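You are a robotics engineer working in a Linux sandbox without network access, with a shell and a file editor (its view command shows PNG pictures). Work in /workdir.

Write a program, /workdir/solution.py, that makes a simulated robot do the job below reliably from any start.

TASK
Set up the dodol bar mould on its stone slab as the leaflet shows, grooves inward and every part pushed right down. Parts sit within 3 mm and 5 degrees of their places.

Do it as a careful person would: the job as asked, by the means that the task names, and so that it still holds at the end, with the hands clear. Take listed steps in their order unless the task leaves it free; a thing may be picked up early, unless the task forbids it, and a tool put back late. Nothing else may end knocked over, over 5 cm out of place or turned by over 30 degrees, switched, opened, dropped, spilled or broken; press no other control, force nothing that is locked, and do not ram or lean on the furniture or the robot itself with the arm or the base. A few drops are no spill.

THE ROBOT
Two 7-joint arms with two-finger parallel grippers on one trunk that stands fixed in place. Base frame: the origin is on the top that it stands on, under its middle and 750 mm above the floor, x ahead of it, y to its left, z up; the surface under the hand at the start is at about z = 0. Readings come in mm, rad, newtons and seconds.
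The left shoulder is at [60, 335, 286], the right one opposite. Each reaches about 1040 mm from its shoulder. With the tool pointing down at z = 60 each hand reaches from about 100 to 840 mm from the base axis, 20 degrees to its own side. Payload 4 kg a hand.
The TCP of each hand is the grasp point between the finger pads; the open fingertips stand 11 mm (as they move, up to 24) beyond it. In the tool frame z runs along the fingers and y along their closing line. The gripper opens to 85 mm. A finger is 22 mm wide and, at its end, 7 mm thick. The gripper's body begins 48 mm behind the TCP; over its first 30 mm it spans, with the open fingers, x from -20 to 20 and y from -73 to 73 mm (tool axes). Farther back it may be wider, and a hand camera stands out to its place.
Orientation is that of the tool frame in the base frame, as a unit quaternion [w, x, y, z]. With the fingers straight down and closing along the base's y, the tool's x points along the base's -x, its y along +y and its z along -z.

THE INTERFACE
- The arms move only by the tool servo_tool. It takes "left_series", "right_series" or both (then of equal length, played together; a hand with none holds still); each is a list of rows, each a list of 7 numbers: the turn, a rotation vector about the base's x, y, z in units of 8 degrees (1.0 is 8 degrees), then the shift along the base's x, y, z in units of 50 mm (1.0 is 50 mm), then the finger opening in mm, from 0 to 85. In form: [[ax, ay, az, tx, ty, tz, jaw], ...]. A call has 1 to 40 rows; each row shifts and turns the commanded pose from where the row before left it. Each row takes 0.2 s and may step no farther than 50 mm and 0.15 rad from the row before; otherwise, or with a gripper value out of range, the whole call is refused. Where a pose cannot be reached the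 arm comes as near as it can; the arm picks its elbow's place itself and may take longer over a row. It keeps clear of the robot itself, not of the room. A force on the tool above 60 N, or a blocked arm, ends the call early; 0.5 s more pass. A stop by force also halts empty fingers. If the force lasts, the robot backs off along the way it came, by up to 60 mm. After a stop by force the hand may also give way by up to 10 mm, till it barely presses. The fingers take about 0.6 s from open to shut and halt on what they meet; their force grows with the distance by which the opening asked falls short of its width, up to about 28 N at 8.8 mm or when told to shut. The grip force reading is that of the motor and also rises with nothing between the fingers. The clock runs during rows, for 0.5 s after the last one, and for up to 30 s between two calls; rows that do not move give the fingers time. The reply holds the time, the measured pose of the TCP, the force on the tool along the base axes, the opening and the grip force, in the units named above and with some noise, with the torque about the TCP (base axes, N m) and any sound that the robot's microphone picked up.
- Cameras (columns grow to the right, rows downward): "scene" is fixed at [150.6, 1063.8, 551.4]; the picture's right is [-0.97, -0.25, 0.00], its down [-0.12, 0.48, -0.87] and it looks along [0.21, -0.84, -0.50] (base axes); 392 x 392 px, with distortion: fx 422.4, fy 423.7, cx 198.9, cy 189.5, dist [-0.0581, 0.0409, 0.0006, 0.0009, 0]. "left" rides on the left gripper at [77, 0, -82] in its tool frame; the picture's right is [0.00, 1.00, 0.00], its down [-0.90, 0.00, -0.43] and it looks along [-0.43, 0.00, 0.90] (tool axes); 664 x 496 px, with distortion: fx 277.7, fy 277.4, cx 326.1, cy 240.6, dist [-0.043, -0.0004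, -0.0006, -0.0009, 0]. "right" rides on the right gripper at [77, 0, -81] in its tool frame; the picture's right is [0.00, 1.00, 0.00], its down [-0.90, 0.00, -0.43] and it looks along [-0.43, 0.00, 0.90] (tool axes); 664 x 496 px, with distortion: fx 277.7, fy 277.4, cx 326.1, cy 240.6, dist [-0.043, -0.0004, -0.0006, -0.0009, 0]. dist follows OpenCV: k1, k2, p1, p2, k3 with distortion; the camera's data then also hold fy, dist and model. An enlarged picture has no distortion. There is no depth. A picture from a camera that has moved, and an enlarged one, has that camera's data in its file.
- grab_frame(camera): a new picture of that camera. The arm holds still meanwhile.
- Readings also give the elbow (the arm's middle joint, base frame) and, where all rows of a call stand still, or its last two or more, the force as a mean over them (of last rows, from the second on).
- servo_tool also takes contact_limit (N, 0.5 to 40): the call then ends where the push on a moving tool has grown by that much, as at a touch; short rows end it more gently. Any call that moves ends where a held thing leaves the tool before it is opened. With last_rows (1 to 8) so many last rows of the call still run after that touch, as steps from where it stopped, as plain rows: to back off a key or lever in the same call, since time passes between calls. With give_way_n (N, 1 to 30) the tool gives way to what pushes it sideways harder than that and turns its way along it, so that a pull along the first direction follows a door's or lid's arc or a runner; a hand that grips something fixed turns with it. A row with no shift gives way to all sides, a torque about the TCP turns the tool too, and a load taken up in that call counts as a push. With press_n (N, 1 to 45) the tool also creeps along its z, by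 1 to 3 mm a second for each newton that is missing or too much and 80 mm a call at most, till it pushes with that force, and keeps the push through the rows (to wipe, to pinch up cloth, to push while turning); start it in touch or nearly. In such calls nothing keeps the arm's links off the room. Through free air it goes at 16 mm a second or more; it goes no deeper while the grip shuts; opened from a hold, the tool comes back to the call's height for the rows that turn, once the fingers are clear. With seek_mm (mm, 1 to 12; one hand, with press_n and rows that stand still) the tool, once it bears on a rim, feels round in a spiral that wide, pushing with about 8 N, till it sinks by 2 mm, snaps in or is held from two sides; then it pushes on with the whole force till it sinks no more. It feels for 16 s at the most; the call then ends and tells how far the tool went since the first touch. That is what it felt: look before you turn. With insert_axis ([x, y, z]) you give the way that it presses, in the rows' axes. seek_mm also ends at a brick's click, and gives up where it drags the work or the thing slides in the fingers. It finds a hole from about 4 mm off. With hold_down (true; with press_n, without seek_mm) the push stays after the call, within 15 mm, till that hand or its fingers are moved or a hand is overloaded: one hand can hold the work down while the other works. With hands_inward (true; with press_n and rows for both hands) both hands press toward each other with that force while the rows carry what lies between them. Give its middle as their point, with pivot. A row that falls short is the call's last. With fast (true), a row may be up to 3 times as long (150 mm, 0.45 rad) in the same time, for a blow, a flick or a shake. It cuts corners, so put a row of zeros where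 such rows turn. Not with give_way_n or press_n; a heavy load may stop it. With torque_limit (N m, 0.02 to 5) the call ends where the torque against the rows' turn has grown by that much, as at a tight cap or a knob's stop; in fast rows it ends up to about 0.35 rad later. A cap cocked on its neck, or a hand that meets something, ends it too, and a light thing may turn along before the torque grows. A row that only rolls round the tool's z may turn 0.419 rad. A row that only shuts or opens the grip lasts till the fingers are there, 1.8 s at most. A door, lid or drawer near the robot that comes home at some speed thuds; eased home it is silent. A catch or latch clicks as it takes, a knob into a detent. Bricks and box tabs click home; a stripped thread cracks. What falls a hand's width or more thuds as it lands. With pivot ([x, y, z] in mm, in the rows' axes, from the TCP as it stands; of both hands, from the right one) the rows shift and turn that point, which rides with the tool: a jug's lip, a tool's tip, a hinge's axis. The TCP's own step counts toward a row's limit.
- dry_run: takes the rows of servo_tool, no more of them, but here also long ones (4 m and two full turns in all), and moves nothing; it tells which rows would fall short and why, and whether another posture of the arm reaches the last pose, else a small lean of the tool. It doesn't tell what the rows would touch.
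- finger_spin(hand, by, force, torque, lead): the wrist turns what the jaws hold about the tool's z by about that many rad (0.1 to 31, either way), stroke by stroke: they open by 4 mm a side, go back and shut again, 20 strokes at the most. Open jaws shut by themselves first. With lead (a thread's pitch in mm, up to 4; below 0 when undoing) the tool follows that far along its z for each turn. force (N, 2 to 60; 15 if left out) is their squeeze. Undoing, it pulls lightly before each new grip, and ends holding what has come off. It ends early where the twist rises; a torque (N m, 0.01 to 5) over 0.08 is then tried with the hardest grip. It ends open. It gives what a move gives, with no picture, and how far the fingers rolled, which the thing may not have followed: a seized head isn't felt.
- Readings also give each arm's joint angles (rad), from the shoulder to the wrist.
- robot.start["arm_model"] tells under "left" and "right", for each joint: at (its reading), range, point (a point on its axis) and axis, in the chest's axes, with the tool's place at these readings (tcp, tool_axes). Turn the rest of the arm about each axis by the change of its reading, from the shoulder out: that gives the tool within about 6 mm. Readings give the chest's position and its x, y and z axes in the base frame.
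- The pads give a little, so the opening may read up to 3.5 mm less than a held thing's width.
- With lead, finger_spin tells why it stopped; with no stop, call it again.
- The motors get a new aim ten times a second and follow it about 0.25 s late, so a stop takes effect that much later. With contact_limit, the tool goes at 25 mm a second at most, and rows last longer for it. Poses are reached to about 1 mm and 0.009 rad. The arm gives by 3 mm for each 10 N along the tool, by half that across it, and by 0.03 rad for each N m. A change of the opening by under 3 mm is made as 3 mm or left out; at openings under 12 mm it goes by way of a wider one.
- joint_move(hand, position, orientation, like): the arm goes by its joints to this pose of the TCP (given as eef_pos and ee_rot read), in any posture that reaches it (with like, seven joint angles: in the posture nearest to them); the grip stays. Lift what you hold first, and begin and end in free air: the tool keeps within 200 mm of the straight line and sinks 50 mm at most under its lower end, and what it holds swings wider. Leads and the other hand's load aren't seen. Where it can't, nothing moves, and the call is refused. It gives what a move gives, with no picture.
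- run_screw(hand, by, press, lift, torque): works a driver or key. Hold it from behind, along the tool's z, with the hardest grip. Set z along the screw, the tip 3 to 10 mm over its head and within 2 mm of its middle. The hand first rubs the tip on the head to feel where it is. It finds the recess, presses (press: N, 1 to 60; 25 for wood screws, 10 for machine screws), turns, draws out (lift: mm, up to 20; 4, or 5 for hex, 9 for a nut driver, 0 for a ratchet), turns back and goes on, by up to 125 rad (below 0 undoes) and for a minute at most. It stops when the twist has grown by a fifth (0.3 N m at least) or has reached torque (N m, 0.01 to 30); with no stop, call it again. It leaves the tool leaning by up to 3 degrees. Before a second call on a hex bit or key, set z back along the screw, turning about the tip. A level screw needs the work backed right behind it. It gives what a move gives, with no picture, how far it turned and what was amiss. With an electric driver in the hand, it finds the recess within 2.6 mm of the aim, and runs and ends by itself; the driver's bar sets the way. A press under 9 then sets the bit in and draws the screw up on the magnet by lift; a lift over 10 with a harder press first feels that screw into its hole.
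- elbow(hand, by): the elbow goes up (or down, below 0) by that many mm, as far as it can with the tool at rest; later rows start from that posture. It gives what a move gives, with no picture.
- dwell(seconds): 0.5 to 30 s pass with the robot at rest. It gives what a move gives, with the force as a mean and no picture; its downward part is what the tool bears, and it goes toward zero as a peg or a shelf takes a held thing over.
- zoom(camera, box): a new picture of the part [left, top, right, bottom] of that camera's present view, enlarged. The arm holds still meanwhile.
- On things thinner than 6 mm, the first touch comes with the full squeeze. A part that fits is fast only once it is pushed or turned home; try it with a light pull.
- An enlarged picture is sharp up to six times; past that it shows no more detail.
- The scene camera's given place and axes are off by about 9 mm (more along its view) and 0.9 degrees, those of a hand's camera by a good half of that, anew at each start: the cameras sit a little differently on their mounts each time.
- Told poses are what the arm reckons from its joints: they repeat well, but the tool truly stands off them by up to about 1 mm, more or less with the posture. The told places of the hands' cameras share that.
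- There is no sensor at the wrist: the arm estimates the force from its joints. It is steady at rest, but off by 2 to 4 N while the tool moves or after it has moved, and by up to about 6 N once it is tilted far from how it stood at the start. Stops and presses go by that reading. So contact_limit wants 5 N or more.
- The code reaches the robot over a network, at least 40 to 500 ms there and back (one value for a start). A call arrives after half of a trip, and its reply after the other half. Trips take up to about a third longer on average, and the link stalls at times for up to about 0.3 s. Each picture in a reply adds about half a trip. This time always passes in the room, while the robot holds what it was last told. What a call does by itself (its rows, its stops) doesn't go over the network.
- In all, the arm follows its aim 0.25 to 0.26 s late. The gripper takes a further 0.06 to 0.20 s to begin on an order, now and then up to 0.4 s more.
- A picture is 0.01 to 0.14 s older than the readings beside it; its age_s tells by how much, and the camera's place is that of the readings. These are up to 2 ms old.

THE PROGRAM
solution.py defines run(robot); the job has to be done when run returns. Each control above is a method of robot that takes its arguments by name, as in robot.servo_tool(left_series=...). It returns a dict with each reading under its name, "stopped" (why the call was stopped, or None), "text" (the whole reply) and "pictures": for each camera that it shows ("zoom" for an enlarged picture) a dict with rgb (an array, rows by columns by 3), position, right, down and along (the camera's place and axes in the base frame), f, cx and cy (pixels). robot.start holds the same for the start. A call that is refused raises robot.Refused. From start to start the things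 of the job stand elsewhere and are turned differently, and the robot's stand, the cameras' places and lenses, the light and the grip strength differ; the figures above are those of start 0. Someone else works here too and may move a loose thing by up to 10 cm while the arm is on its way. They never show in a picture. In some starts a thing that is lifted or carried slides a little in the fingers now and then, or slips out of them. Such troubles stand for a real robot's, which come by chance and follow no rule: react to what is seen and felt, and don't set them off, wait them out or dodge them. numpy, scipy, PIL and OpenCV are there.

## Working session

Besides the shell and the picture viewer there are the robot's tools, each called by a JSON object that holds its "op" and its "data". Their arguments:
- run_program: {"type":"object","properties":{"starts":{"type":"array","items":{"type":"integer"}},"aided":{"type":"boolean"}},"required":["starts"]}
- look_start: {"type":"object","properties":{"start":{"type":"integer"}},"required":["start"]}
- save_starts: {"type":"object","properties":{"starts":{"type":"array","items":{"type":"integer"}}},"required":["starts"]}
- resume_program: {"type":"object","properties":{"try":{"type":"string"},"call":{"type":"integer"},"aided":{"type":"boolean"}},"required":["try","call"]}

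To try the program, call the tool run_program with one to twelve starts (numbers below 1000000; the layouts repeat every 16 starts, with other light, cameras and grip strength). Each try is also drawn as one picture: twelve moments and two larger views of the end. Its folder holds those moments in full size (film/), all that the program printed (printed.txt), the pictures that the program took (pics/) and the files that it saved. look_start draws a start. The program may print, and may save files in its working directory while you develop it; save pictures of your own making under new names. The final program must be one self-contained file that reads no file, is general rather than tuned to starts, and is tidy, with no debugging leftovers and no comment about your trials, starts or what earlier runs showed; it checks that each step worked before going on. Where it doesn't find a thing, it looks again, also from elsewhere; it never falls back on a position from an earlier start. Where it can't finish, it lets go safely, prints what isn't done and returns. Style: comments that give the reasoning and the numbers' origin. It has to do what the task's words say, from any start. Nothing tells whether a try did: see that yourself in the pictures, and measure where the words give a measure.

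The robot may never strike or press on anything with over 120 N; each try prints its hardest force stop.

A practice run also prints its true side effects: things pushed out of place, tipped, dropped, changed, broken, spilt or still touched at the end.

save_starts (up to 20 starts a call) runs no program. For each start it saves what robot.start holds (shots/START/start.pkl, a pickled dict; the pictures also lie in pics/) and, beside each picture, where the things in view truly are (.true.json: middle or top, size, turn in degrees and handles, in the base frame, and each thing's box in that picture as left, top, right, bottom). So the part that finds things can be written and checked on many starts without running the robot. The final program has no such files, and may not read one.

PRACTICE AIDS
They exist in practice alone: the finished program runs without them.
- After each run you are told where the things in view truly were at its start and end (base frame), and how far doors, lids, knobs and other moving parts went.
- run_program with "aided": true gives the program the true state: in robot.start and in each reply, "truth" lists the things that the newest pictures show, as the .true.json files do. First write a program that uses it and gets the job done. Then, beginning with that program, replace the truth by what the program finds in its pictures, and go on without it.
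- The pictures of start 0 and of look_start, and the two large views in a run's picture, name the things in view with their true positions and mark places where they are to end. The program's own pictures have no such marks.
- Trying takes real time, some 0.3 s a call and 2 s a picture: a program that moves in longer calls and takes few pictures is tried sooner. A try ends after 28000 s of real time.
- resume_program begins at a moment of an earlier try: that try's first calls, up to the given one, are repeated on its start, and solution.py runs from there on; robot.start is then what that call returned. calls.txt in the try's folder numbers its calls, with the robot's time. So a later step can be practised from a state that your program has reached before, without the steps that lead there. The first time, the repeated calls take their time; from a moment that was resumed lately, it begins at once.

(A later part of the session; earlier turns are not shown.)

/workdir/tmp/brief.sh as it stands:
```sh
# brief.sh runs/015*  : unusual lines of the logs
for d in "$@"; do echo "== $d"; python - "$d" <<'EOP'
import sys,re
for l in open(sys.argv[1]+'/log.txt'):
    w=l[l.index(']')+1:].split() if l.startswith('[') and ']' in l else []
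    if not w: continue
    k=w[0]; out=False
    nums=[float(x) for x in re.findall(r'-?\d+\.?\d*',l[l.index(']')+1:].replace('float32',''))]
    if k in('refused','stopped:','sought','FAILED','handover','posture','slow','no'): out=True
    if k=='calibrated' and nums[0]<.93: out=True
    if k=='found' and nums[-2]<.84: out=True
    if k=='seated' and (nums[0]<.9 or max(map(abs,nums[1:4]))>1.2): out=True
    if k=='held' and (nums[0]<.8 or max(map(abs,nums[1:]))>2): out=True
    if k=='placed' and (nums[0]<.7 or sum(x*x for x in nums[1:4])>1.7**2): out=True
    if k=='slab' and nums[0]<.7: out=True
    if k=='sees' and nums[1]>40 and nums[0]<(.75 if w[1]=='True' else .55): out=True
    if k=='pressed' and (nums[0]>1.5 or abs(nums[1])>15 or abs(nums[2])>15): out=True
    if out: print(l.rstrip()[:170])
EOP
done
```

{"op": "run_program", "data": {"starts": [30,21,17,18,19,20]}}

```text
start 30: the program ran to its end; ended at 2636 s after 920 calls; force stops 0; side effects: none; picture: runs/015_start30/film.png
truly, at the start (base frame, mm): stone mould slab middle [304.0, -11.0, 26.0], turned 94.0 degrees; grooved side rail middle [244.0, 287.0, 29.0], turned -83.0 degrees; grooved side rail middle [328.0, 311.0, 29.0], turned 114.0 degrees; end board middle [329.0, -332.0, 29.0], turned -92.0 degrees; end board middle [472.0, -351.0, 29.0], turned -91.0 degrees; mould divider middle [242.0, -345.0, 34.0], turned -91.0 degrees; mould divider middle [297.0, -347.0, 34.0], turned -91.0 degrees; mould divider middle [352.0, -348.0, 34.0], turned -91.0 degrees; tie clip middle [403.0, 305.0, 27.0], turned -83.0 degrees; tie clip middle [467.0, 312.0, 27.0], turned -83.0 degrees; bar mould leaflet middle [637.0, -3.0, 133.0], turned -90.0 degrees; bar mould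 parts board middle [352.0, -348.0, 10.0], turned -91.0 degrees; bar mould parts board middle [348.0, 299.0, 11.0], turned -83.0 degrees
truly, at the end (base frame, mm): stone mould slab middle [304.0, -11.0, 26.0], turned 94.0 degrees; grooved side rail middle [249.0, -15.0, 48.0], turned 94.0 degrees; grooved side rail middle [359.0, -7.0, 48.0], turned -86.0 degrees; end board middle [310.0, -93.0, 48.0], turned 4.0 degrees; end board middle [299.0, 71.0, 48.0], turned 4.0 degrees; mould divider middle [307.0, -50.0, 53.0], turned 4.0 degrees; mould divider middle [304.0, -11.0, 53.0], turned 4.0 degrees; mould divider middle [301.0, 28.0, 53.0], turned -176.0 degrees; tie clip middle [402.0, 300.0, 27.0], turned -79.0 degrees; tie clip middle [311.0, -116.0, 74.0], turned 4.0 degrees; bar mould parts board middle [348.0, 299.0, 11.0], turned -83.0 degrees; bar mould parts board middle [352.0, -348.0, 10.0], turned -91.0 degrees
Mishap: the end board slipped out of the fingers.
Mishap: the right arm was stopped on its way: stopped (right hand): the held thing left the tool; the commanded pose is now the measured one.
Mishap: the fingers shut to 16.1 mm on a clip of 12 mm.
Mishap: the clip slipped out of the fingers.
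Mishap: there is no rail that a hand can take.
Mishap: there is no rail that a hand can take.
Mishap: there is no rail that a hand can take.
Mishap: there is no rail that a hand can take.
Mishap: there is no rail that a hand can take.
Mishap: there is no rail that a hand can take.
Mishap: there is no rail that a hand can take.
Mishap: there is no rail that a hand can take.
Not in place: 2 x rail, 1 x end board, 1 x divider, 1 x clip

start 21: the program ran to its end; ended at 639 s after 280 calls; force stops 0; side effects: none; picture: runs/015_start21/film.png
truly, at the start (base frame, mm): stone mould slab middle [296.0, -59.0, 26.0], turned -98.0 degrees; grooved side rail middle [101.0, 235.0, 27.0], turned -171.0 degrees; grooved side rail middle [268.0, 259.0, 29.0], turned -93.0 degrees; end board middle [371.0, -369.0, 29.0], turned -90.0 degrees; end board middle [403.0, -312.0, 29.0], turned -93.0 degrees; mould divider middle [201.0, -369.0, 34.0], turned -90.0 degrees; mould divider middle [256.0, -369.0, 34.0], turned -90.0 degrees; mould divider middle [311.0, -369.0, 34.0], turned -90.0 degrees; tie clip middle [353.0, 254.0, 27.0], turned -93.0 degrees; tie clip middle [456.0, 332.0, 21.0], turned -3.0 degrees; bar mould leaflet middle [588.0, -48.0, 133.0], turned -88.0 degrees; bar mould parts board middle [298.0, 257.0, 11.0], turned -93.0 degrees; bar mould parts board middle [311.0, -369.0, 10.0], turned -90.0 degrees
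truly, at the end (base frame, mm): stone mould slab middle [296.0, -59.0, 26.0], turned -98.0 degrees; grooved side rail middle [242.0, -51.0, 48.0], turned 82.0 degrees; grooved side rail middle [351.0, -66.0, 48.0], turned -98.0 degrees; end board middle [286.0, -140.0, 48.0], turned 173.0 degrees; end board middle [308.0, 23.0, 48.0], turned 173.0 degrees; mould divider middle [291.0, -97.0, 53.0], turned -8.0 degrees; mould divider middle [296.0, -58.0, 53.0], turned -8.0 degrees; mould divider middle [301.0, -20.0, 53.0], turned 173.0 degrees; tie clip middle [311.0, 45.0, 74.0], turned 172.0 degrees; tie clip middle [282.0, -163.0, 74.0], turned -8.0 degrees; bar mould parts board middle [311.0, -369.0, 10.0], turned -90.0 degrees; bar mould parts board middle [298.0, 257.0, 11.0], turned -93.0 degrees
The mould is set up.

start 17: the program ran to its end; ended at 633 s after 288 calls; force stops 0; side effects: none; picture: runs/015_start17/film.png
truly, at the start (base frame, mm): stone mould slab middle [396.0, -56.0, 26.0], turned -92.0 degrees; grooved side rail middle [238.0, 316.0, 29.0], turned 80.0 degrees; grooved side rail middle [312.0, 216.0, 29.0], turned -101.0 degrees; end board middle [367.0, -437.0, 29.0], turned -5.0 degrees; end board middle [453.0, -300.0, 29.0], turned -4.0 degrees; mould divider middle [240.0, -364.0, 34.0], turned -89.0 degrees; mould divider middle [295.0, -363.0, 34.0], turned -89.0 degrees; mould divider middle [350.0, -362.0, 34.0], turned -89.0 degrees; tie clip middle [370.0, 235.0, 27.0], turned -91.0 degrees; tie clip middle [442.0, 263.0, 27.0], turned -117.0 degrees; bar mould parts board middle [350.0, -362.0, 10.0], turned -89.0 degrees; bar mould leaflet middle [625.0, 2.0, 133.0], turned -89.0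 degrees; bar mould parts board middle [315.0, 236.0, 11.0], turned -91.0 degrees
truly, at the end (base frame, mm): stone mould slab middle [396.0, -56.0, 26.0], turned -92.0 degrees; grooved side rail middle [341.0, -53.0, 48.0], turned 87.0 degrees; grooved side rail middle [451.0, -58.0, 48.0], turned -92.0 degrees; end board middle [392.0, -137.0, 48.0], turned -3.0 degrees; end board middle [399.0, 27.0, 48.0], turned -3.0 degrees; mould divider middle [394.0, -94.0, 53.0], turned -3.0 degrees; mould divider middle [396.0, -55.0, 53.0], turned -3.0 degrees; mould divider middle [398.0, -16.0, 53.0], turned -3.0 degrees; tie clip middle [401.0, 49.0, 74.0], turned 177.0 degrees; tie clip middle [392.0, -161.0, 74.0], turned 177.0 degrees; bar mould parts board middle [350.0, -362.0, 10.0], turned -89.0 degrees; bar mould parts board middle [315.0, 236.0, 11.0], turned -91.0 degrees; bar mould leaflet middle [625.0, 2.0, 133.0], turned -89.0 degrees
The mould is set up.

start 18: the program ran to its end; ended at 590 s after 293 calls; force stops 0; side effects: none; picture: runs/015_start18/film.png
truly, at the start (base frame, mm): stone mould slab middle [292.0, -47.0, 26.0], turned 14.0 degrees; grooved side rail middle [238.0, 324.0, 29.0], turned -105.0 degrees; grooved side rail middle [291.0, 338.0, 29.0], turned -100.0 degrees; end board middle [425.0, -407.0, 29.0], turned 162.0 degrees; end board middle [466.0, -247.0, 29.0], turned 134.0 degrees; mould divider middle [235.0, -312.0, 34.0], turned -90.0 degrees; mould divider middle [290.0, -312.0, 34.0], turned -90.0 degrees; mould divider middle [345.0, -312.0, 34.0], turned -90.0 degrees; tie clip middle [392.0, 369.0, 27.0], turned -88.0 degrees; tie clip middle [389.0, 258.0, 25.0], turned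 -177.0 degrees; bar mould leaflet middle [625.0, 22.0, 133.0], turned -90.0 degrees; bar mould parts board middle [345.0, -312.0, 10.0], turned -90.0 degrees; bar mould parts board middle [320.0, 332.0, 11.0], turned -100.0 degrees
truly, at the end (base frame, mm): stone mould slab middle [292.0, -47.0, 26.0], turned 14.0 degrees; grooved side rail middle [279.0, 7.0, 48.0], turned 14.0 degrees; grooved side rail middle [305.0, -100.0, 48.0], turned -166.0 degrees; end board middle [372.0, -27.0, 48.0], turned 104.0 degrees; end board middle [213.0, -65.0, 48.0], turned 104.0 degrees; mould divider middle [255.0, -55.0, 53.0], turned -76.0 degrees; mould divider middle [293.0, -45.0, 53.0], turned -76.0 degrees; mould divider middle [331.0, -36.0, 53.0], turned 104.0 degrees; tie clip middle [190.0, -71.0, 74.0], turned -76.0 degrees; tie clip middle [395.0, -22.0, 74.0], turned 104.0 degrees; bar mould parts board middle [320.0, 332.0, 11.0], turned -100.0 degrees; bar mould parts board middle [345.0, -312.0, 10.0], turned -90.0 degrees; bar mould leaflet middle [625.0, 22.0, 133.0], turned -90.0 degrees
The mould is set up.

start 19: the program ran to its end; ended at 3589 s after 955 calls; force stops 0; side effects: none; picture: runs/015_start19/film.png
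truly, at the start (base frame, mm): stone mould slab middle [377.0, -220.0, 26.0], turned 5.0 degrees; grooved side rail middle [133.0, 131.0, 26.0], turned 118.0 degrees; grooved side rail middle [312.0, 113.0, 29.0], turned -99.0 degrees; end board middle [315.0, -448.0, 29.0], turned 174.0 degrees; end board middle [482.0, -557.0, 29.0], turned -90.0 degrees; mould divider middle [252.0, -555.0, 34.0], turned -90.0 degrees; mould divider middle [307.0, -555.0, 34.0], turned -90.0 degrees; mould divider middle [362.0, -556.0, 34.0], turned -90.0 degrees; tie clip middle [412.0, 169.0, 25.0], turned -1.0 degrees; tie clip middle [468.0, 11.0, 25.0], turned -110.0 degrees; bar mould parts board middle [362.0, -556.0, 10.0], turned -90.0 degrees; bar mould leaflet middle [630.0, -213.0, 133.0], turned -90.0 degrees; bar mould parts board middle [342.0, 109.0, 11.0], turned -99.0 degrees
truly, at the end (base frame, mm): stone mould slab middle [377.0, -220.0, 26.0], turned 5.0 degrees; grooved side rail middle [372.0, -165.0, 48.0], turned 5.0 degrees; grooved side rail middle [382.0, -275.0, 48.0], turned -175.0 degrees; end board middle [459.0, -212.0, 48.0], turned 95.0 degrees; end board middle [295.0, -227.0, 48.0], turned 95.0 degrees; mould divider middle [339.0, -224.0, 53.0], turned 95.0 degrees; mould divider middle [377.0, -220.0, 53.0], turned 95.0 degrees; mould divider middle [416.0, -216.0, 53.0], turned 95.0 degrees; tie clip middle [482.0, -210.0, 74.0], turned -85.0 degrees; tie clip middle [273.0, -230.0, 74.0], turned 95.0 degrees; bar mould parts board middle [362.0, -556.0, 10.0], turned -90.0 degrees; bar mould parts board middle [342.0, 109.0, 11.0], turned -99.0 degrees
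Mishap: a rail is no longer in its place.
Mishap: there is no rail that a hand can take.
Mishap: there is no rail that a hand can take.
Mishap: there is no rail that a hand can take.
Mishap: there is no rail that a hand can take.
Mishap: there is no rail that a hand can take.
Mishap: there is no rail that a hand can take.
Mishap: there is no rail that a hand can take.
Mishap: there is no rail that a hand can take.
Mishap: there is no rail that a hand can take.
Mishap: there is no rail that a hand can take.
Mishap: there is no rail that a hand can take.
Not in place: 2 x rail, 1 x end board, 2 x divider, 2 x clip

start 20: the program ran to its end; ended at 661 s after 279 calls; force stops 0; side effects: none; picture: runs/015_start20/film.png
truly, at the start (base frame, mm): stone mould slab middle [381.0, 0.0, 26.0], turned -85.0 degrees; grooved side rail middle [202.0, 379.0, 29.0], turned 105.0 degrees; grooved side rail middle [328.0, 312.0, 29.0], turned -88.0 degrees; end board middle [305.0, -191.0, 29.0], turned 164.0 degrees; end board middle [510.0, -271.0, 21.0], turned -88.0 degrees; mould divider middle [235.0, -312.0, 34.0], turned -90.0 degrees; mould divider middle [290.0, -312.0, 34.0], turned -90.0 degrees; mould divider middle [345.0, -312.0, 34.0], turned -90.0 degrees; tie clip middle [385.0, 312.0, 27.0], turned -94.0 degrees; tie clip middle [481.0, 294.0, 25.0], turned 18.0 degrees; bar mould leaflet middle [641.0, -40.0, 133.0], turned -90.0 degrees; bar mould parts board middle [345.0, -312.0, 10.0], turned -90.0 degrees; bar mould parts board middle [330.0, 316.0, 11.0], turned -94.0 degrees
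truly, at the end (base frame, mm): stone mould slab middle [381.0, 0.0, 26.0], turned -85.0 degrees; grooved side rail middle [325.0, -5.0, 48.0], turned 95.0 degrees; grooved side rail middle [435.0, 3.0, 48.0], turned -85.0 degrees; end board middle [374.0, 81.0, 48.0], turned -176.0 degrees; end board middle [387.0, -82.0, 48.0], turned 4.0 degrees; mould divider middle [383.0, -40.0, 53.0], turned 4.0 degrees; mould divider middle [381.0, 0.0, 53.0], turned -176.0 degrees; mould divider middle [377.0, 39.0, 53.0], turned -176.0 degrees; tie clip middle [372.0, 104.0, 74.0], turned -175.0 degrees; tie clip middle [389.0, -106.0, 74.0], turned 4.0 degrees; bar mould parts board middle [345.0, -312.0, 10.0], turned -90.0 degrees; bar mould parts board middle [330.0, 316.0, 11.0], turned -94.0 degrees
The mould is set up.
```

```bash
cd /workdir; bash tmp/brief.sh runs/015*
```

```text
== runs/015_start17
== runs/015_start18
[  197 p52]    seated 0.88 [-0.28 -0.02  0.36 -0.33  0.16 -0.08]
[  374 p88]    held 0.95 [-0.1   0.85  2.17 -0.09  0.45 -0.15]
[  413 p98] placed divider 0.94 [-0.75  1.13  1.37  0.21  0.33 -0.08]
[  413 p98] placed end board 0.94 [ 0.69  0.47  1.57  0.29  0.1  -0.07]
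== runs/015_start19
[  108 p26]    slow right False 1.19 [-0.66  0.43  0.02  1.86 -0.52  1.34 -0.65] [-0.6   0.19 -0.    1.55  0.    1.41  0.6 ]
[  128 p30]    held 0.88 [-0.23 -0.34 -4.79  0.08  0.44  0.1 ]
[  141 p34]    slow right False 1.07 [-0.43  0.3   0.02  2.06 -0.65  1.18 -0.75] [-0.6   0.19 -0.    1.55  0.    1.41  0.6 ]
[  190 p42]    slow left False 1.09 [1.44 0.46 0.02 1.64 0.78 0.92 1.52] [ 1.27 -0.21  0.    1.72  0.37  1.7   0.38]
[  222 p50]    seated 0.86 [-0.09 -0.1   0.34  0.41 -0.11 -0.35]
[  280 p62]    slow left False 1.17 [ 1.48  0.45 -0.06  1.63  0.81  1.    1.45] [1.37 0.03 0.   1.41 0.36 1.81 0.33]
[  371 p74]    held 1.0 [ 0.14 -0.32 -2.68  0.05  0.3  -0.03]
[  423 p82]    held 0.84 [-0.31 -0.04 -2.52 -0.05 -0.74 -0.16]
[  435 p88]    slow right False 1.09 [-0.37 -0.09 -0.6   2.39 -0.12  0.44 -3.02] [-0.11 -0.23 -0.3   2.2  -0.12  0.78 -3.01]
[  463 p92]    held 0.93 [ 0.44 -0.53 -2.22  0.04 -0.22 -0.18]
[  476 p96]    slow right False 1.11 [-0.25  0.81 -0.84  1.38  0.22  1.76 -0.61] [-0.6   0.19 -0.    1.55  0.    1.41  0.6 ]
[  502 p102] placed rail 0.86 [-1.06  0.61  1.77 -0.15 -0.04  0.02]
[  502 p102] placed rail 0.9 [ 0.8  -0.43  1.66 -0.08  0.29 -0.12]
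[  502 p102] placed divider 0.95 [-0.85 -0.77  1.44 -0.02 -0.38 -0.38]
[  502 p102] placed divider 0.95 [-0.71 -0.74  1.73 -0.1  -0.31 -0.48]
[  502 p102] placed end board 0.94 [-1.31 -0.69  1.58 -0.4  -0.26 -0.27]
[  502 p102] placed clip 0.96 [-0.85 -1.12  1.55 -0.38 -0.33 -0.41]
[  502 p102] FAILED a rail is no longer in its place
[  549 p118] placed rail 0.81 [ 0.77 -0.58  1.59 -0.26  0.1  -0.04]
[  550 p118] placed divider 0.95 [-0.97 -0.69  1.78 -0.13 -0.4  -0.37]
[  635 p124] found clip [478.2 -209.0 82.1] y91.1 p-7.3 r-2.1 (np.float32(0.6887737), 640)
[  677 p130] FAILED there is no rail that a hand can take
[  726 p146] placed rail 0.9 [ 1.   -0.38  2.22 -0.2   0.19 -0.05]
[  858 p158] FAILED there is no rail that a hand can take
[  906 p174] placed clip 0.96 [-0.94 -0.93  1.78 -1.4  -0.26 -0.48]
[ 1023 p186] FAILED there is no rail that a hand can take
[ 1074 p202] placed end board 0.89 [ 0.51 -0.53  1.63 -0.37 -0.25 -0.26]
[ 1074 p202] placed divider 0.93 [-0.99 -0.76  1.96 -0.17 -0.29 -0.37]
[ 1074 p202] placed divider 0.91 [-1.16 -0.63  1.83 -0.07 -0.01 -0.41]
[ 1074 p202] placed clip 0.98 [-0.92 -0.96  1.58 -0.29 -0.25 -0.43]
[ 1113 p202] found clip [484.5 -208.0 70.0] y-85.0 p-0.2 r0.6 (np.float32(0.74581075), 519)
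[ 1184 p214] FAILED there is no rail that a hand can take
[ 1233 p230] placed end board 0.89 [ 0.48 -0.5   1.63 -0.37 -0.22 -0.25]
[ 1367 p242] FAILED there is no rail that a hand can take
[ 1428 p258] placed end board 0.89 [ 0.47 -0.45  1.84 -0.38 -0.22 -0.22]
[ 1575 p270] FAILED there is no rail that a hand can take
[ 1627 p286] placed divider 0.91 [-0.81 -0.69  1.37  0.3  -0.03 -0.28]
[ 1627 p286] placed end board 0.89 [ 0.49 -0.5   1.96 -0.38 -0.23 -0.23]
[ 1782 p298] FAILED there is no rail that a hand can take
[ 1824 p314] placed divider 0.9 [-0.92 -0.78  1.68  0.4   0.02 -0.28]
[ 1824 p314] placed clip 0.98 [-1.03 -0.84  1.45 -0.14 -0.29 -0.22]
[ 1919 p326] FAILED there is no rail that a hand can take
[ 1960 p342] placed clip 0.97 [-0.91 -0.86  1.46 -0.28 -0.29 -0.19]
[ 1960 p342] placed divider 0.91 [-0.75 -0.81  1.46  0.35 -0.51 -0.38]
[ 2080 p354] FAILED there is no rail that a hand can take
[ 2121 p370] placed clip 0.97 [-0.93 -0.91  1.65 -0.31 -0.29 -0.22]
[ 2121 p370] placed divider 0.9 [-0.74 -0.76  1.74  0.35 -0.45 -0.38]
[ 2277 p382] FAILED there is no rail that a hand can take
[ 2324 p398] placed divider 0.9 [-0.46 -0.82  1.76  0.4  -0.58 -0.38]
[ 2467 p410] FAILED there is no rail that a hand can take
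== runs/015_start20
[  118 p26]    slow right False 0.97 [ 1.    0.03 -0.03  2.44  1.35  0.32  1.39] [ 1.2  -0.26 -0.    2.37  0.74  0.62  1.94]
[  186 p42]    slow left False 0.93 [-0.17  0.22  0.01  2.13 -0.76  1.08 -0.92] [ 0.    0.03  0.    1.73  0.    1.39 -0.  ]
[  215 p50]    slow left False 1.03 [ 0.3   0.27 -0.01  2.06 -0.93  0.82 -1.22] [-0.    0.03  0.    1.73  0.    1.39  0.  ]
[  257 p58]    slow left False 0.99 [-0.01  0.2   0.04  2.12 -0.81  1.03 -1.01] [ 0.    0.03  0.    1.73  0.    1.39 -0.  ]
[  314 p66]    slow left False 0.99 [ 0.06  0.21 -0.02  2.12 -0.85  0.95 -1.08] [-0.    0.03  0.    1.73  0.    1.39  0.  ]
[  354 p74]    slow left False 1.03 [ 0.19  0.23 -0.01  2.09 -0.88  0.89 -1.17] [-0.    0.03  0.    1.73  0.    1.39  0.  ]
[  394 p82]    slow right False 1.04 [-0.25  0.27  0.02  2.07 -0.73  1.13 -0.87] [-0.01  0.03 -0.    1.73 -0.    1.39  0.01]
[  423 p90]    slow right False 0.97 [ 0.36  0.27 -0.02  2.07 -0.94  0.78 -1.25] [-0.01  0.03 -0.    1.73 -0.    1.39  0.01]
== runs/015_start21
[  185 p38]    held 0.89 [-0.04  0.03  2.09  0.01  0.56 -0.1 ]
== runs/015_start30
[   51 p18]    posture differs right [-0.27  0.   -0.28 -0.01  0.01 -0.   -0.01]
[  137 p32]    held 0.97 [ 0.53  0.07 -2.36 -0.36  1.92 -0.14]
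[  159 p38]    stopped: right servo_tool stopped in row 7 (right hand): the held thing left the tool; the commanded pose is now the measured one
[  159 p38] FAILED the end board slipped out of the fingers
[  230 p54] found clip [467.9 312.6 26.2] y-83.5 p0.0 r-0.3 (np.float32(0.8296689), 346)
[  251 p56]    stopped: right joint_move stopped (right hand): the held thing left the tool; the commanded pose is now the measured one
[  251 p56]    posture differs right [ 0.42  0.05 -0.   -0.07  0.    0.02  1.46]
[  251 p56] FAILED the right arm was stopped on its way: stopped (right hand): the held thing left the tool; the commanded pose is now the measured one
[  364 p78]    pressed 1.53 [-1.5 -7.1 19.6] [-0.43 -0.49  1.54  0.01 -0.43  0.05]
[  368 p80]    seated 1.0 [-0.37  0.12  1.25  0.04 -0.06  0.44]
[  394 p82] handover [350.0 -29.0 296.7] y-90.0 p-67.5 r180.0 [-0.0 -0.0 -20.0] y180.0 p0.0 r0.0
[  467 p100]    seated 1.0 [ 0.47  0.42  1.24 -0.16 -0.23  0.13]
[  484 p104]    held 1.0 [ 0.05 -0.17 -1.5  -0.03  3.26 -0.11]
[  495 p108]    seated 1.0 [ 0.21  0.12  1.25  0.07 -0.15 -0.03]
[  514 p112]    held 1.0 [ 0.84 -0.19 -3.53 -0.18 -4.62 -0.01]
[  525 p116]    seated 1.0 [-0.17 -0.    1.24  0.11 -0.14 -0.02]
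[  570 p126] FAILED the fingers shut to 16.1 mm on a clip of 12 mm
[  620 p142] placed divider 0.99 [ 0.42  0.89  1.66  0.06 -0.17  0.27]
[  620 p142] placed clip 0.98 [ 0.48  1.13  1.59  0.29 -0.1   0.14]
[  632 p142] found clip [403.2 304.6 26.3] y96.5 p-0.0 r-0.1 (np.float32(0.837928), 406)
[  745 p156]    stopped: left servo_tool stopped in row 6 (left hand): the held thing left the tool; the commanded pose is now the measured one
[  745 p156] FAILED the clip slipped out of the fingers
[  792 p172] placed rail 0.82 [ 0.85 -0.1   1.86 -0.78 -0.19  0.25]
[  792 p172] placed rail 0.81 [-0.38 -0.12  2.09  0.18  0.01 -0.01]
[  792 p172] placed divider 0.93 [ 0.34  0.59  1.85 -0.12 -0.16  0.13]
[  792 p172] placed divider 0.92 [ 0.4   1.03  2.01  0.05 -0.07  0.27]
[  792 p172] placed end board 0.89 [-0.08  1.08  1.54  0.5   0.11  0.26]
[  883 p184] FAILED there is no rail that a hand can take
[  930 p200] placed divider 0.92 [-0.12  0.51  1.8   0.33 -0.13  0.25]
[  930 p200] placed divider 0.93 [ 0.35  0.56  2.09 -0.15 -0.12  0.13]
[  930 p200] placed end board 0.89 [-0.35  0.99  1.85  0.62  0.14  0.19]
[  930 p200] placed clip 0.98 [0.29 1.05 2.07 0.1  0.06 0.22]
[ 1040 p212] FAILED there is no rail that a hand can take
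[ 1089 p228] placed divider 0.92 [ 0.09  0.62  1.98  0.39 -0.11  0.23]
[ 1089 p228] placed end board 0.89 [-1.04  0.87  1.64 -0.5   0.12  0.39]
[ 1089 p228] placed clip 0.98 [ 0.23  1.13  1.77  0.39 -0.1   0.15]
[ 1198 p240] FAILED there is no rail that a hand can take
[ 1245 p256] placed divider 0.93 [ 0.53  0.57  1.83 -0.25 -0.11  0.01]
[ 1245 p256] placed divider 0.91 [ 0.04  1.07  1.82 -0.07 -0.13  0.19]
[ 1245 p256] placed clip 0.96 [0.41 0.99 1.82 0.33 0.02 0.12]
[ 1245 p256] placed end board 0.88 [ 1.12  0.99  1.71  0.43 -0.12  0.15]
[ 1265 p256] found end board [309.6 -92.8 48.8] y4.0 p-0.1 r-0.6 (np.float32(0.8286728), 491)
[ 1345 p268] FAILED there is no rail that a hand can take
[ 1396 p284]    posture differs right [-0.25  0.   -0.26 -0.01  0.01  0.   -0.01]
[ 1396 p284] placed divider 0.93 [ 0.6   0.63  1.84 -0.21 -0.06  0.17]
[ 1397 p284] placed divider 0.91 [-0.02  1.1   1.93 -0.    0.1   0.29]
[ 1397 p284] placed end board 0.89 [ 0.25  1.07  1.72  0.48 -0.11  0.26]
[ 1397 p284] placed clip 0.96 [0.4  1.11 1.9  0.21 0.04 0.3 ]
[ 1425 p284] found end board [310.0 -92.9 48.8] y4.0 p-0.1 r-0.6 (np.float32(0.82583153), 492)
[ 1501 p296] FAILED there is no rail that a hand can take
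[ 1552 p312]    posture differs right [-0.24  0.   -0.26 -0.    0.01 -0.   -0.01]
[ 1552 p312] placed end board 0.89 [-0.91  0.77  1.31  0.64  0.01  0.16]
[ 1552 p312] placed clip 0.97 [0.25 0.87 1.54 0.3  0.03 0.24]
[ 1568 p312] found end board [304.6 71.4 47.9] y4.3 p0.2 r0.2 (np.float32(0.81152505), 493)
[ 1576 p312] found clip [402.4 299.7 25.7] y-78.8 p0.1 r-0.3 (np.float32(0.8280222), 419)
[ 1640 p324] FAILED there is no rail that a hand can take
[ 1678 p340] placed divider 0.93 [ 0.64  0.61  1.85 -0.15 -0.18  0.02]
[ 1678 p340] placed end board 0.89 [-0.97  0.99  1.38  0.52 -0.    0.13]
[ 1678 p340] placed clip 0.98 [ 0.45  1.07  1.63  0.4  -0.08  0.13]
[ 1678 p340] placed divider 0.92 [ 0.12  1.09  1.89 -0.05 -0.1   0.23]
[ 1766 p352] FAILED there is no rail that a hand can take
[ 1804 p368] placed divider 0.92 [ 0.16  0.4   1.82  0.3  -0.01  0.24]
[ 1804 p368] placed end board 0.89 [-0.85  1.    1.26  0.58  0.08  0.16]
[ 1804 p368] placed clip 0.97 [ 0.44  1.06  1.64  0.52 -0.18  0.14]
[ 1804 p368] placed divider 0.92 [-0.05  1.09  2.02 -0.02  0.09  0.21]
[ 1804 p368] placed divider 0.93 [ 0.52  0.63  1.85  0.04 -0.17  0.02]
[ 1884 p380] FAILED there is no rail that a hand can take
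```

```bash
cd /workdir; grep -v "sees False" runs/015_start30/log.txt | awk '{t=$2+0; if ($1!="[") t=substr($1,2)+0} (t>=145 && t<=160) || (t>=232 && t<=252) || (t>=558 && t<=571) || (t>=735 && t<=746)' | cut -c1-190; grep -h "furniture" runs/015_start*/log.txt | cut -c1-70 | awk 'NR<=3'; for s in 17 18 19 20 21 30; do grep -m1 furniture runs/015_start$s/log.txt | grep -o "tray', '[^)]*" | tr '\n' ' '; grep "found divider" runs/015_start$s/log.txt | head -1 | cut -c1-60; done
```

```text
 [ 739.98 1200.    750.  ]]
[  147 p36]    seated 0.98 [ 0.55 -0.3   0.43 -0.52 -0.01 -0.1 ]
[  149 p36] pick end board [471.5 -350.6 28.2] y-91.4 p-0.4 r0.2 right cost -0.0 grasp [0.0 -0.0 20.0] y-0.0 p-0.0 r180.0 28
[  154 p37]    sees True end board 0.99 58 [471.2 -350.3 28.5] y-91.5 p-0.3 r0.3
[  156 p38]    sees True end board 1.0 77 [471.0 -350.2 29.1] y-91.5 p0.2 r0.2
[  157 p38]    gripped 12.1 [-1.   0.2 -0.1]
[  159 p38]    stopped: right servo_tool stopped in row 7 (right hand): the held thing left the tool; the commanded pose is now the measured one
[  159 p38] FAILED the end board slipped out of the fingers
 [ 739.98 1200.    750.  ]]
[  232 p54] pick end board [471.4 -350.2 28.2] y89.0 p-0.4 r-0.1 right cost -0.0 grasp [-0.0 0.0 20.0] y180.0 p-0.0 r180.0 28
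[  243 p55]    sees True end board 1.0 57 [470.8 -349.5 28.5] y89.0 p-0.7 r-0.4
[  246 p56]    sees True end board 1.0 73 [470.8 -349.2 28.8] y89.0 p-0.6 r-0.3
[  248 p56]    gripped 12.1 [-0.7 -2.  -1. ]
[  249 p56] set end board right [298.5 71.1 46.8] y-175.7 p-0.0 r0.1 tool [298.5 71.1 66.8] y-175.7 p-0.0 r-179.9
[  251 p56]    stopped: right joint_move stopped (right hand): the held thing left the tool; the commanded pose is now the measured one
[  251 p56]    posture differs right [ 0.42  0.05 -0.   -0.07  0.    0.02  1.46]
[  251 p56] FAILED the right arm was stopped on its way: stopped (right hand): the held thing left the tool; the commanded pose is now the measured one
 [ 739.98 1200.    750.  ]]
[  560 p124]    seated 0.99 [0.16 1.04 1.09 0.11 0.   0.06]
[  561 p124] pick clip [403.3 305.3 26.1] y-83.5 p0.3 r-0.0 left cost -0.02 grasp [-0.0 0.0 25.0] y180.0 p-0.0 r180.0 28
[  567 p125]    sees True clip 0.84 89 [403.7 304.7 25.2] y-83.6 p-0.1 r-0.7
[  569 p126]    sees True clip 0.88 115 [403.7 304.5 23.3] y-83.7 p0.6 r-0.9
[  570 p126]    gripped 16.1 [0.6 0.2 1.7]
[  570 p126] FAILED the fingers shut to 16.1 mm on a clip of 12 mm
 [ 739.98 1200.    750.  ]]
[  740 p155]    sees True clip 0.84 90 [403.3 304.2 25.7] y96.3 p-0.1 r0.7
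[  742 p156]    sees True clip 0.83 116 [403.2 304.0 25.0] y96.5 p-1.3 r0.1
[  744 p156]    gripped 12.1 [ 1.6 -1.7  2.9]
[  745 p156]    stopped: left servo_tool stopped in row 6 (left hand): the held thing left the tool; the commanded pose is now the measured one
[  745 p156] FAILED the clip slipped out of the fingers
 [ 739.98 1200.    750.  ]]
 [ 739.98 1200.    750.  ]]
 [ 739.98 1200.    750.  ]]
 [ 739.98 1200.    750.  ]]
 [ 739.98 1200.    750.  ]]
 [ 739.98 1200.    750.  ]]
 [ 739.98 1200.    750.  ]]
 [ 739.98 1200.    750.  ]]
[   62 p18] furniture [('slab', '[396.2 -55.9 26.3] y-92.5 p0.1 r0.0')
[   55 p18] furniture [('slab', '[292.4 -46.4 25.8] y-166.4 p-0.1 r0.0
[   66 p18] furniture [('slab', '[376.6 -218.6 26.2] y5.4 p-0.0 r-0.1'
tray', '[349.9 -361.8 7.9] y-179.3 p-0.0 r0.1' tray', '[315.5 235.4 7.8] y179.2 p0.1 r0.0' [   68 p18] found divider [239.7 -363.7 35.1] y-89.5 p0.4 r-
tray', '[345.4 -311.9 6.8] y180.0 p-0.3 r-0.1' tray', '[321.0 333.1 7.5] y-10.3 p0.1 r0.3' [   58 p18] found divider [235.3 -312.1 33.4] y-90.0 p0.1 r0
tray', '[342.0 109.4 7.3] y170.7 p-0.0 r-0.1' tray', '[361.8 -554.4 7.2] y179.6 p0.0 r0.1' [   71 p18] found divider [252.1 -554.3 35.1] y-90.3 p-0.3 r
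tray', '[343.5 -312.8 7.1] y-180.0 p-0.1 r0.2' tray', '[329.4 315.5 7.2] y-4.3 p-0.1 r0.0' [   71 p18] found divider [233.5 -313.1 34.4] y-90.1 p0.3 r0
tray', '[298.1 256.9 7.5] y177.1 p-0.0 r0.0' tray', '[311.2 -369.7 7.9] y-0.0 p0.0 r-0.2' [   78 p18] found divider [200.7 -369.9 34.2] y-89.8 p0.0 r0
tray', '[350.9 -347.1 7.9] y-1.4 p0.2 r-0.4' tray', '[348.1 299.1 6.8] y-173.5 p-0.1 r-0.0' [   68 p18] found divider [240.8 -345.2 34.4] y-91.3 p0.1 r0
```

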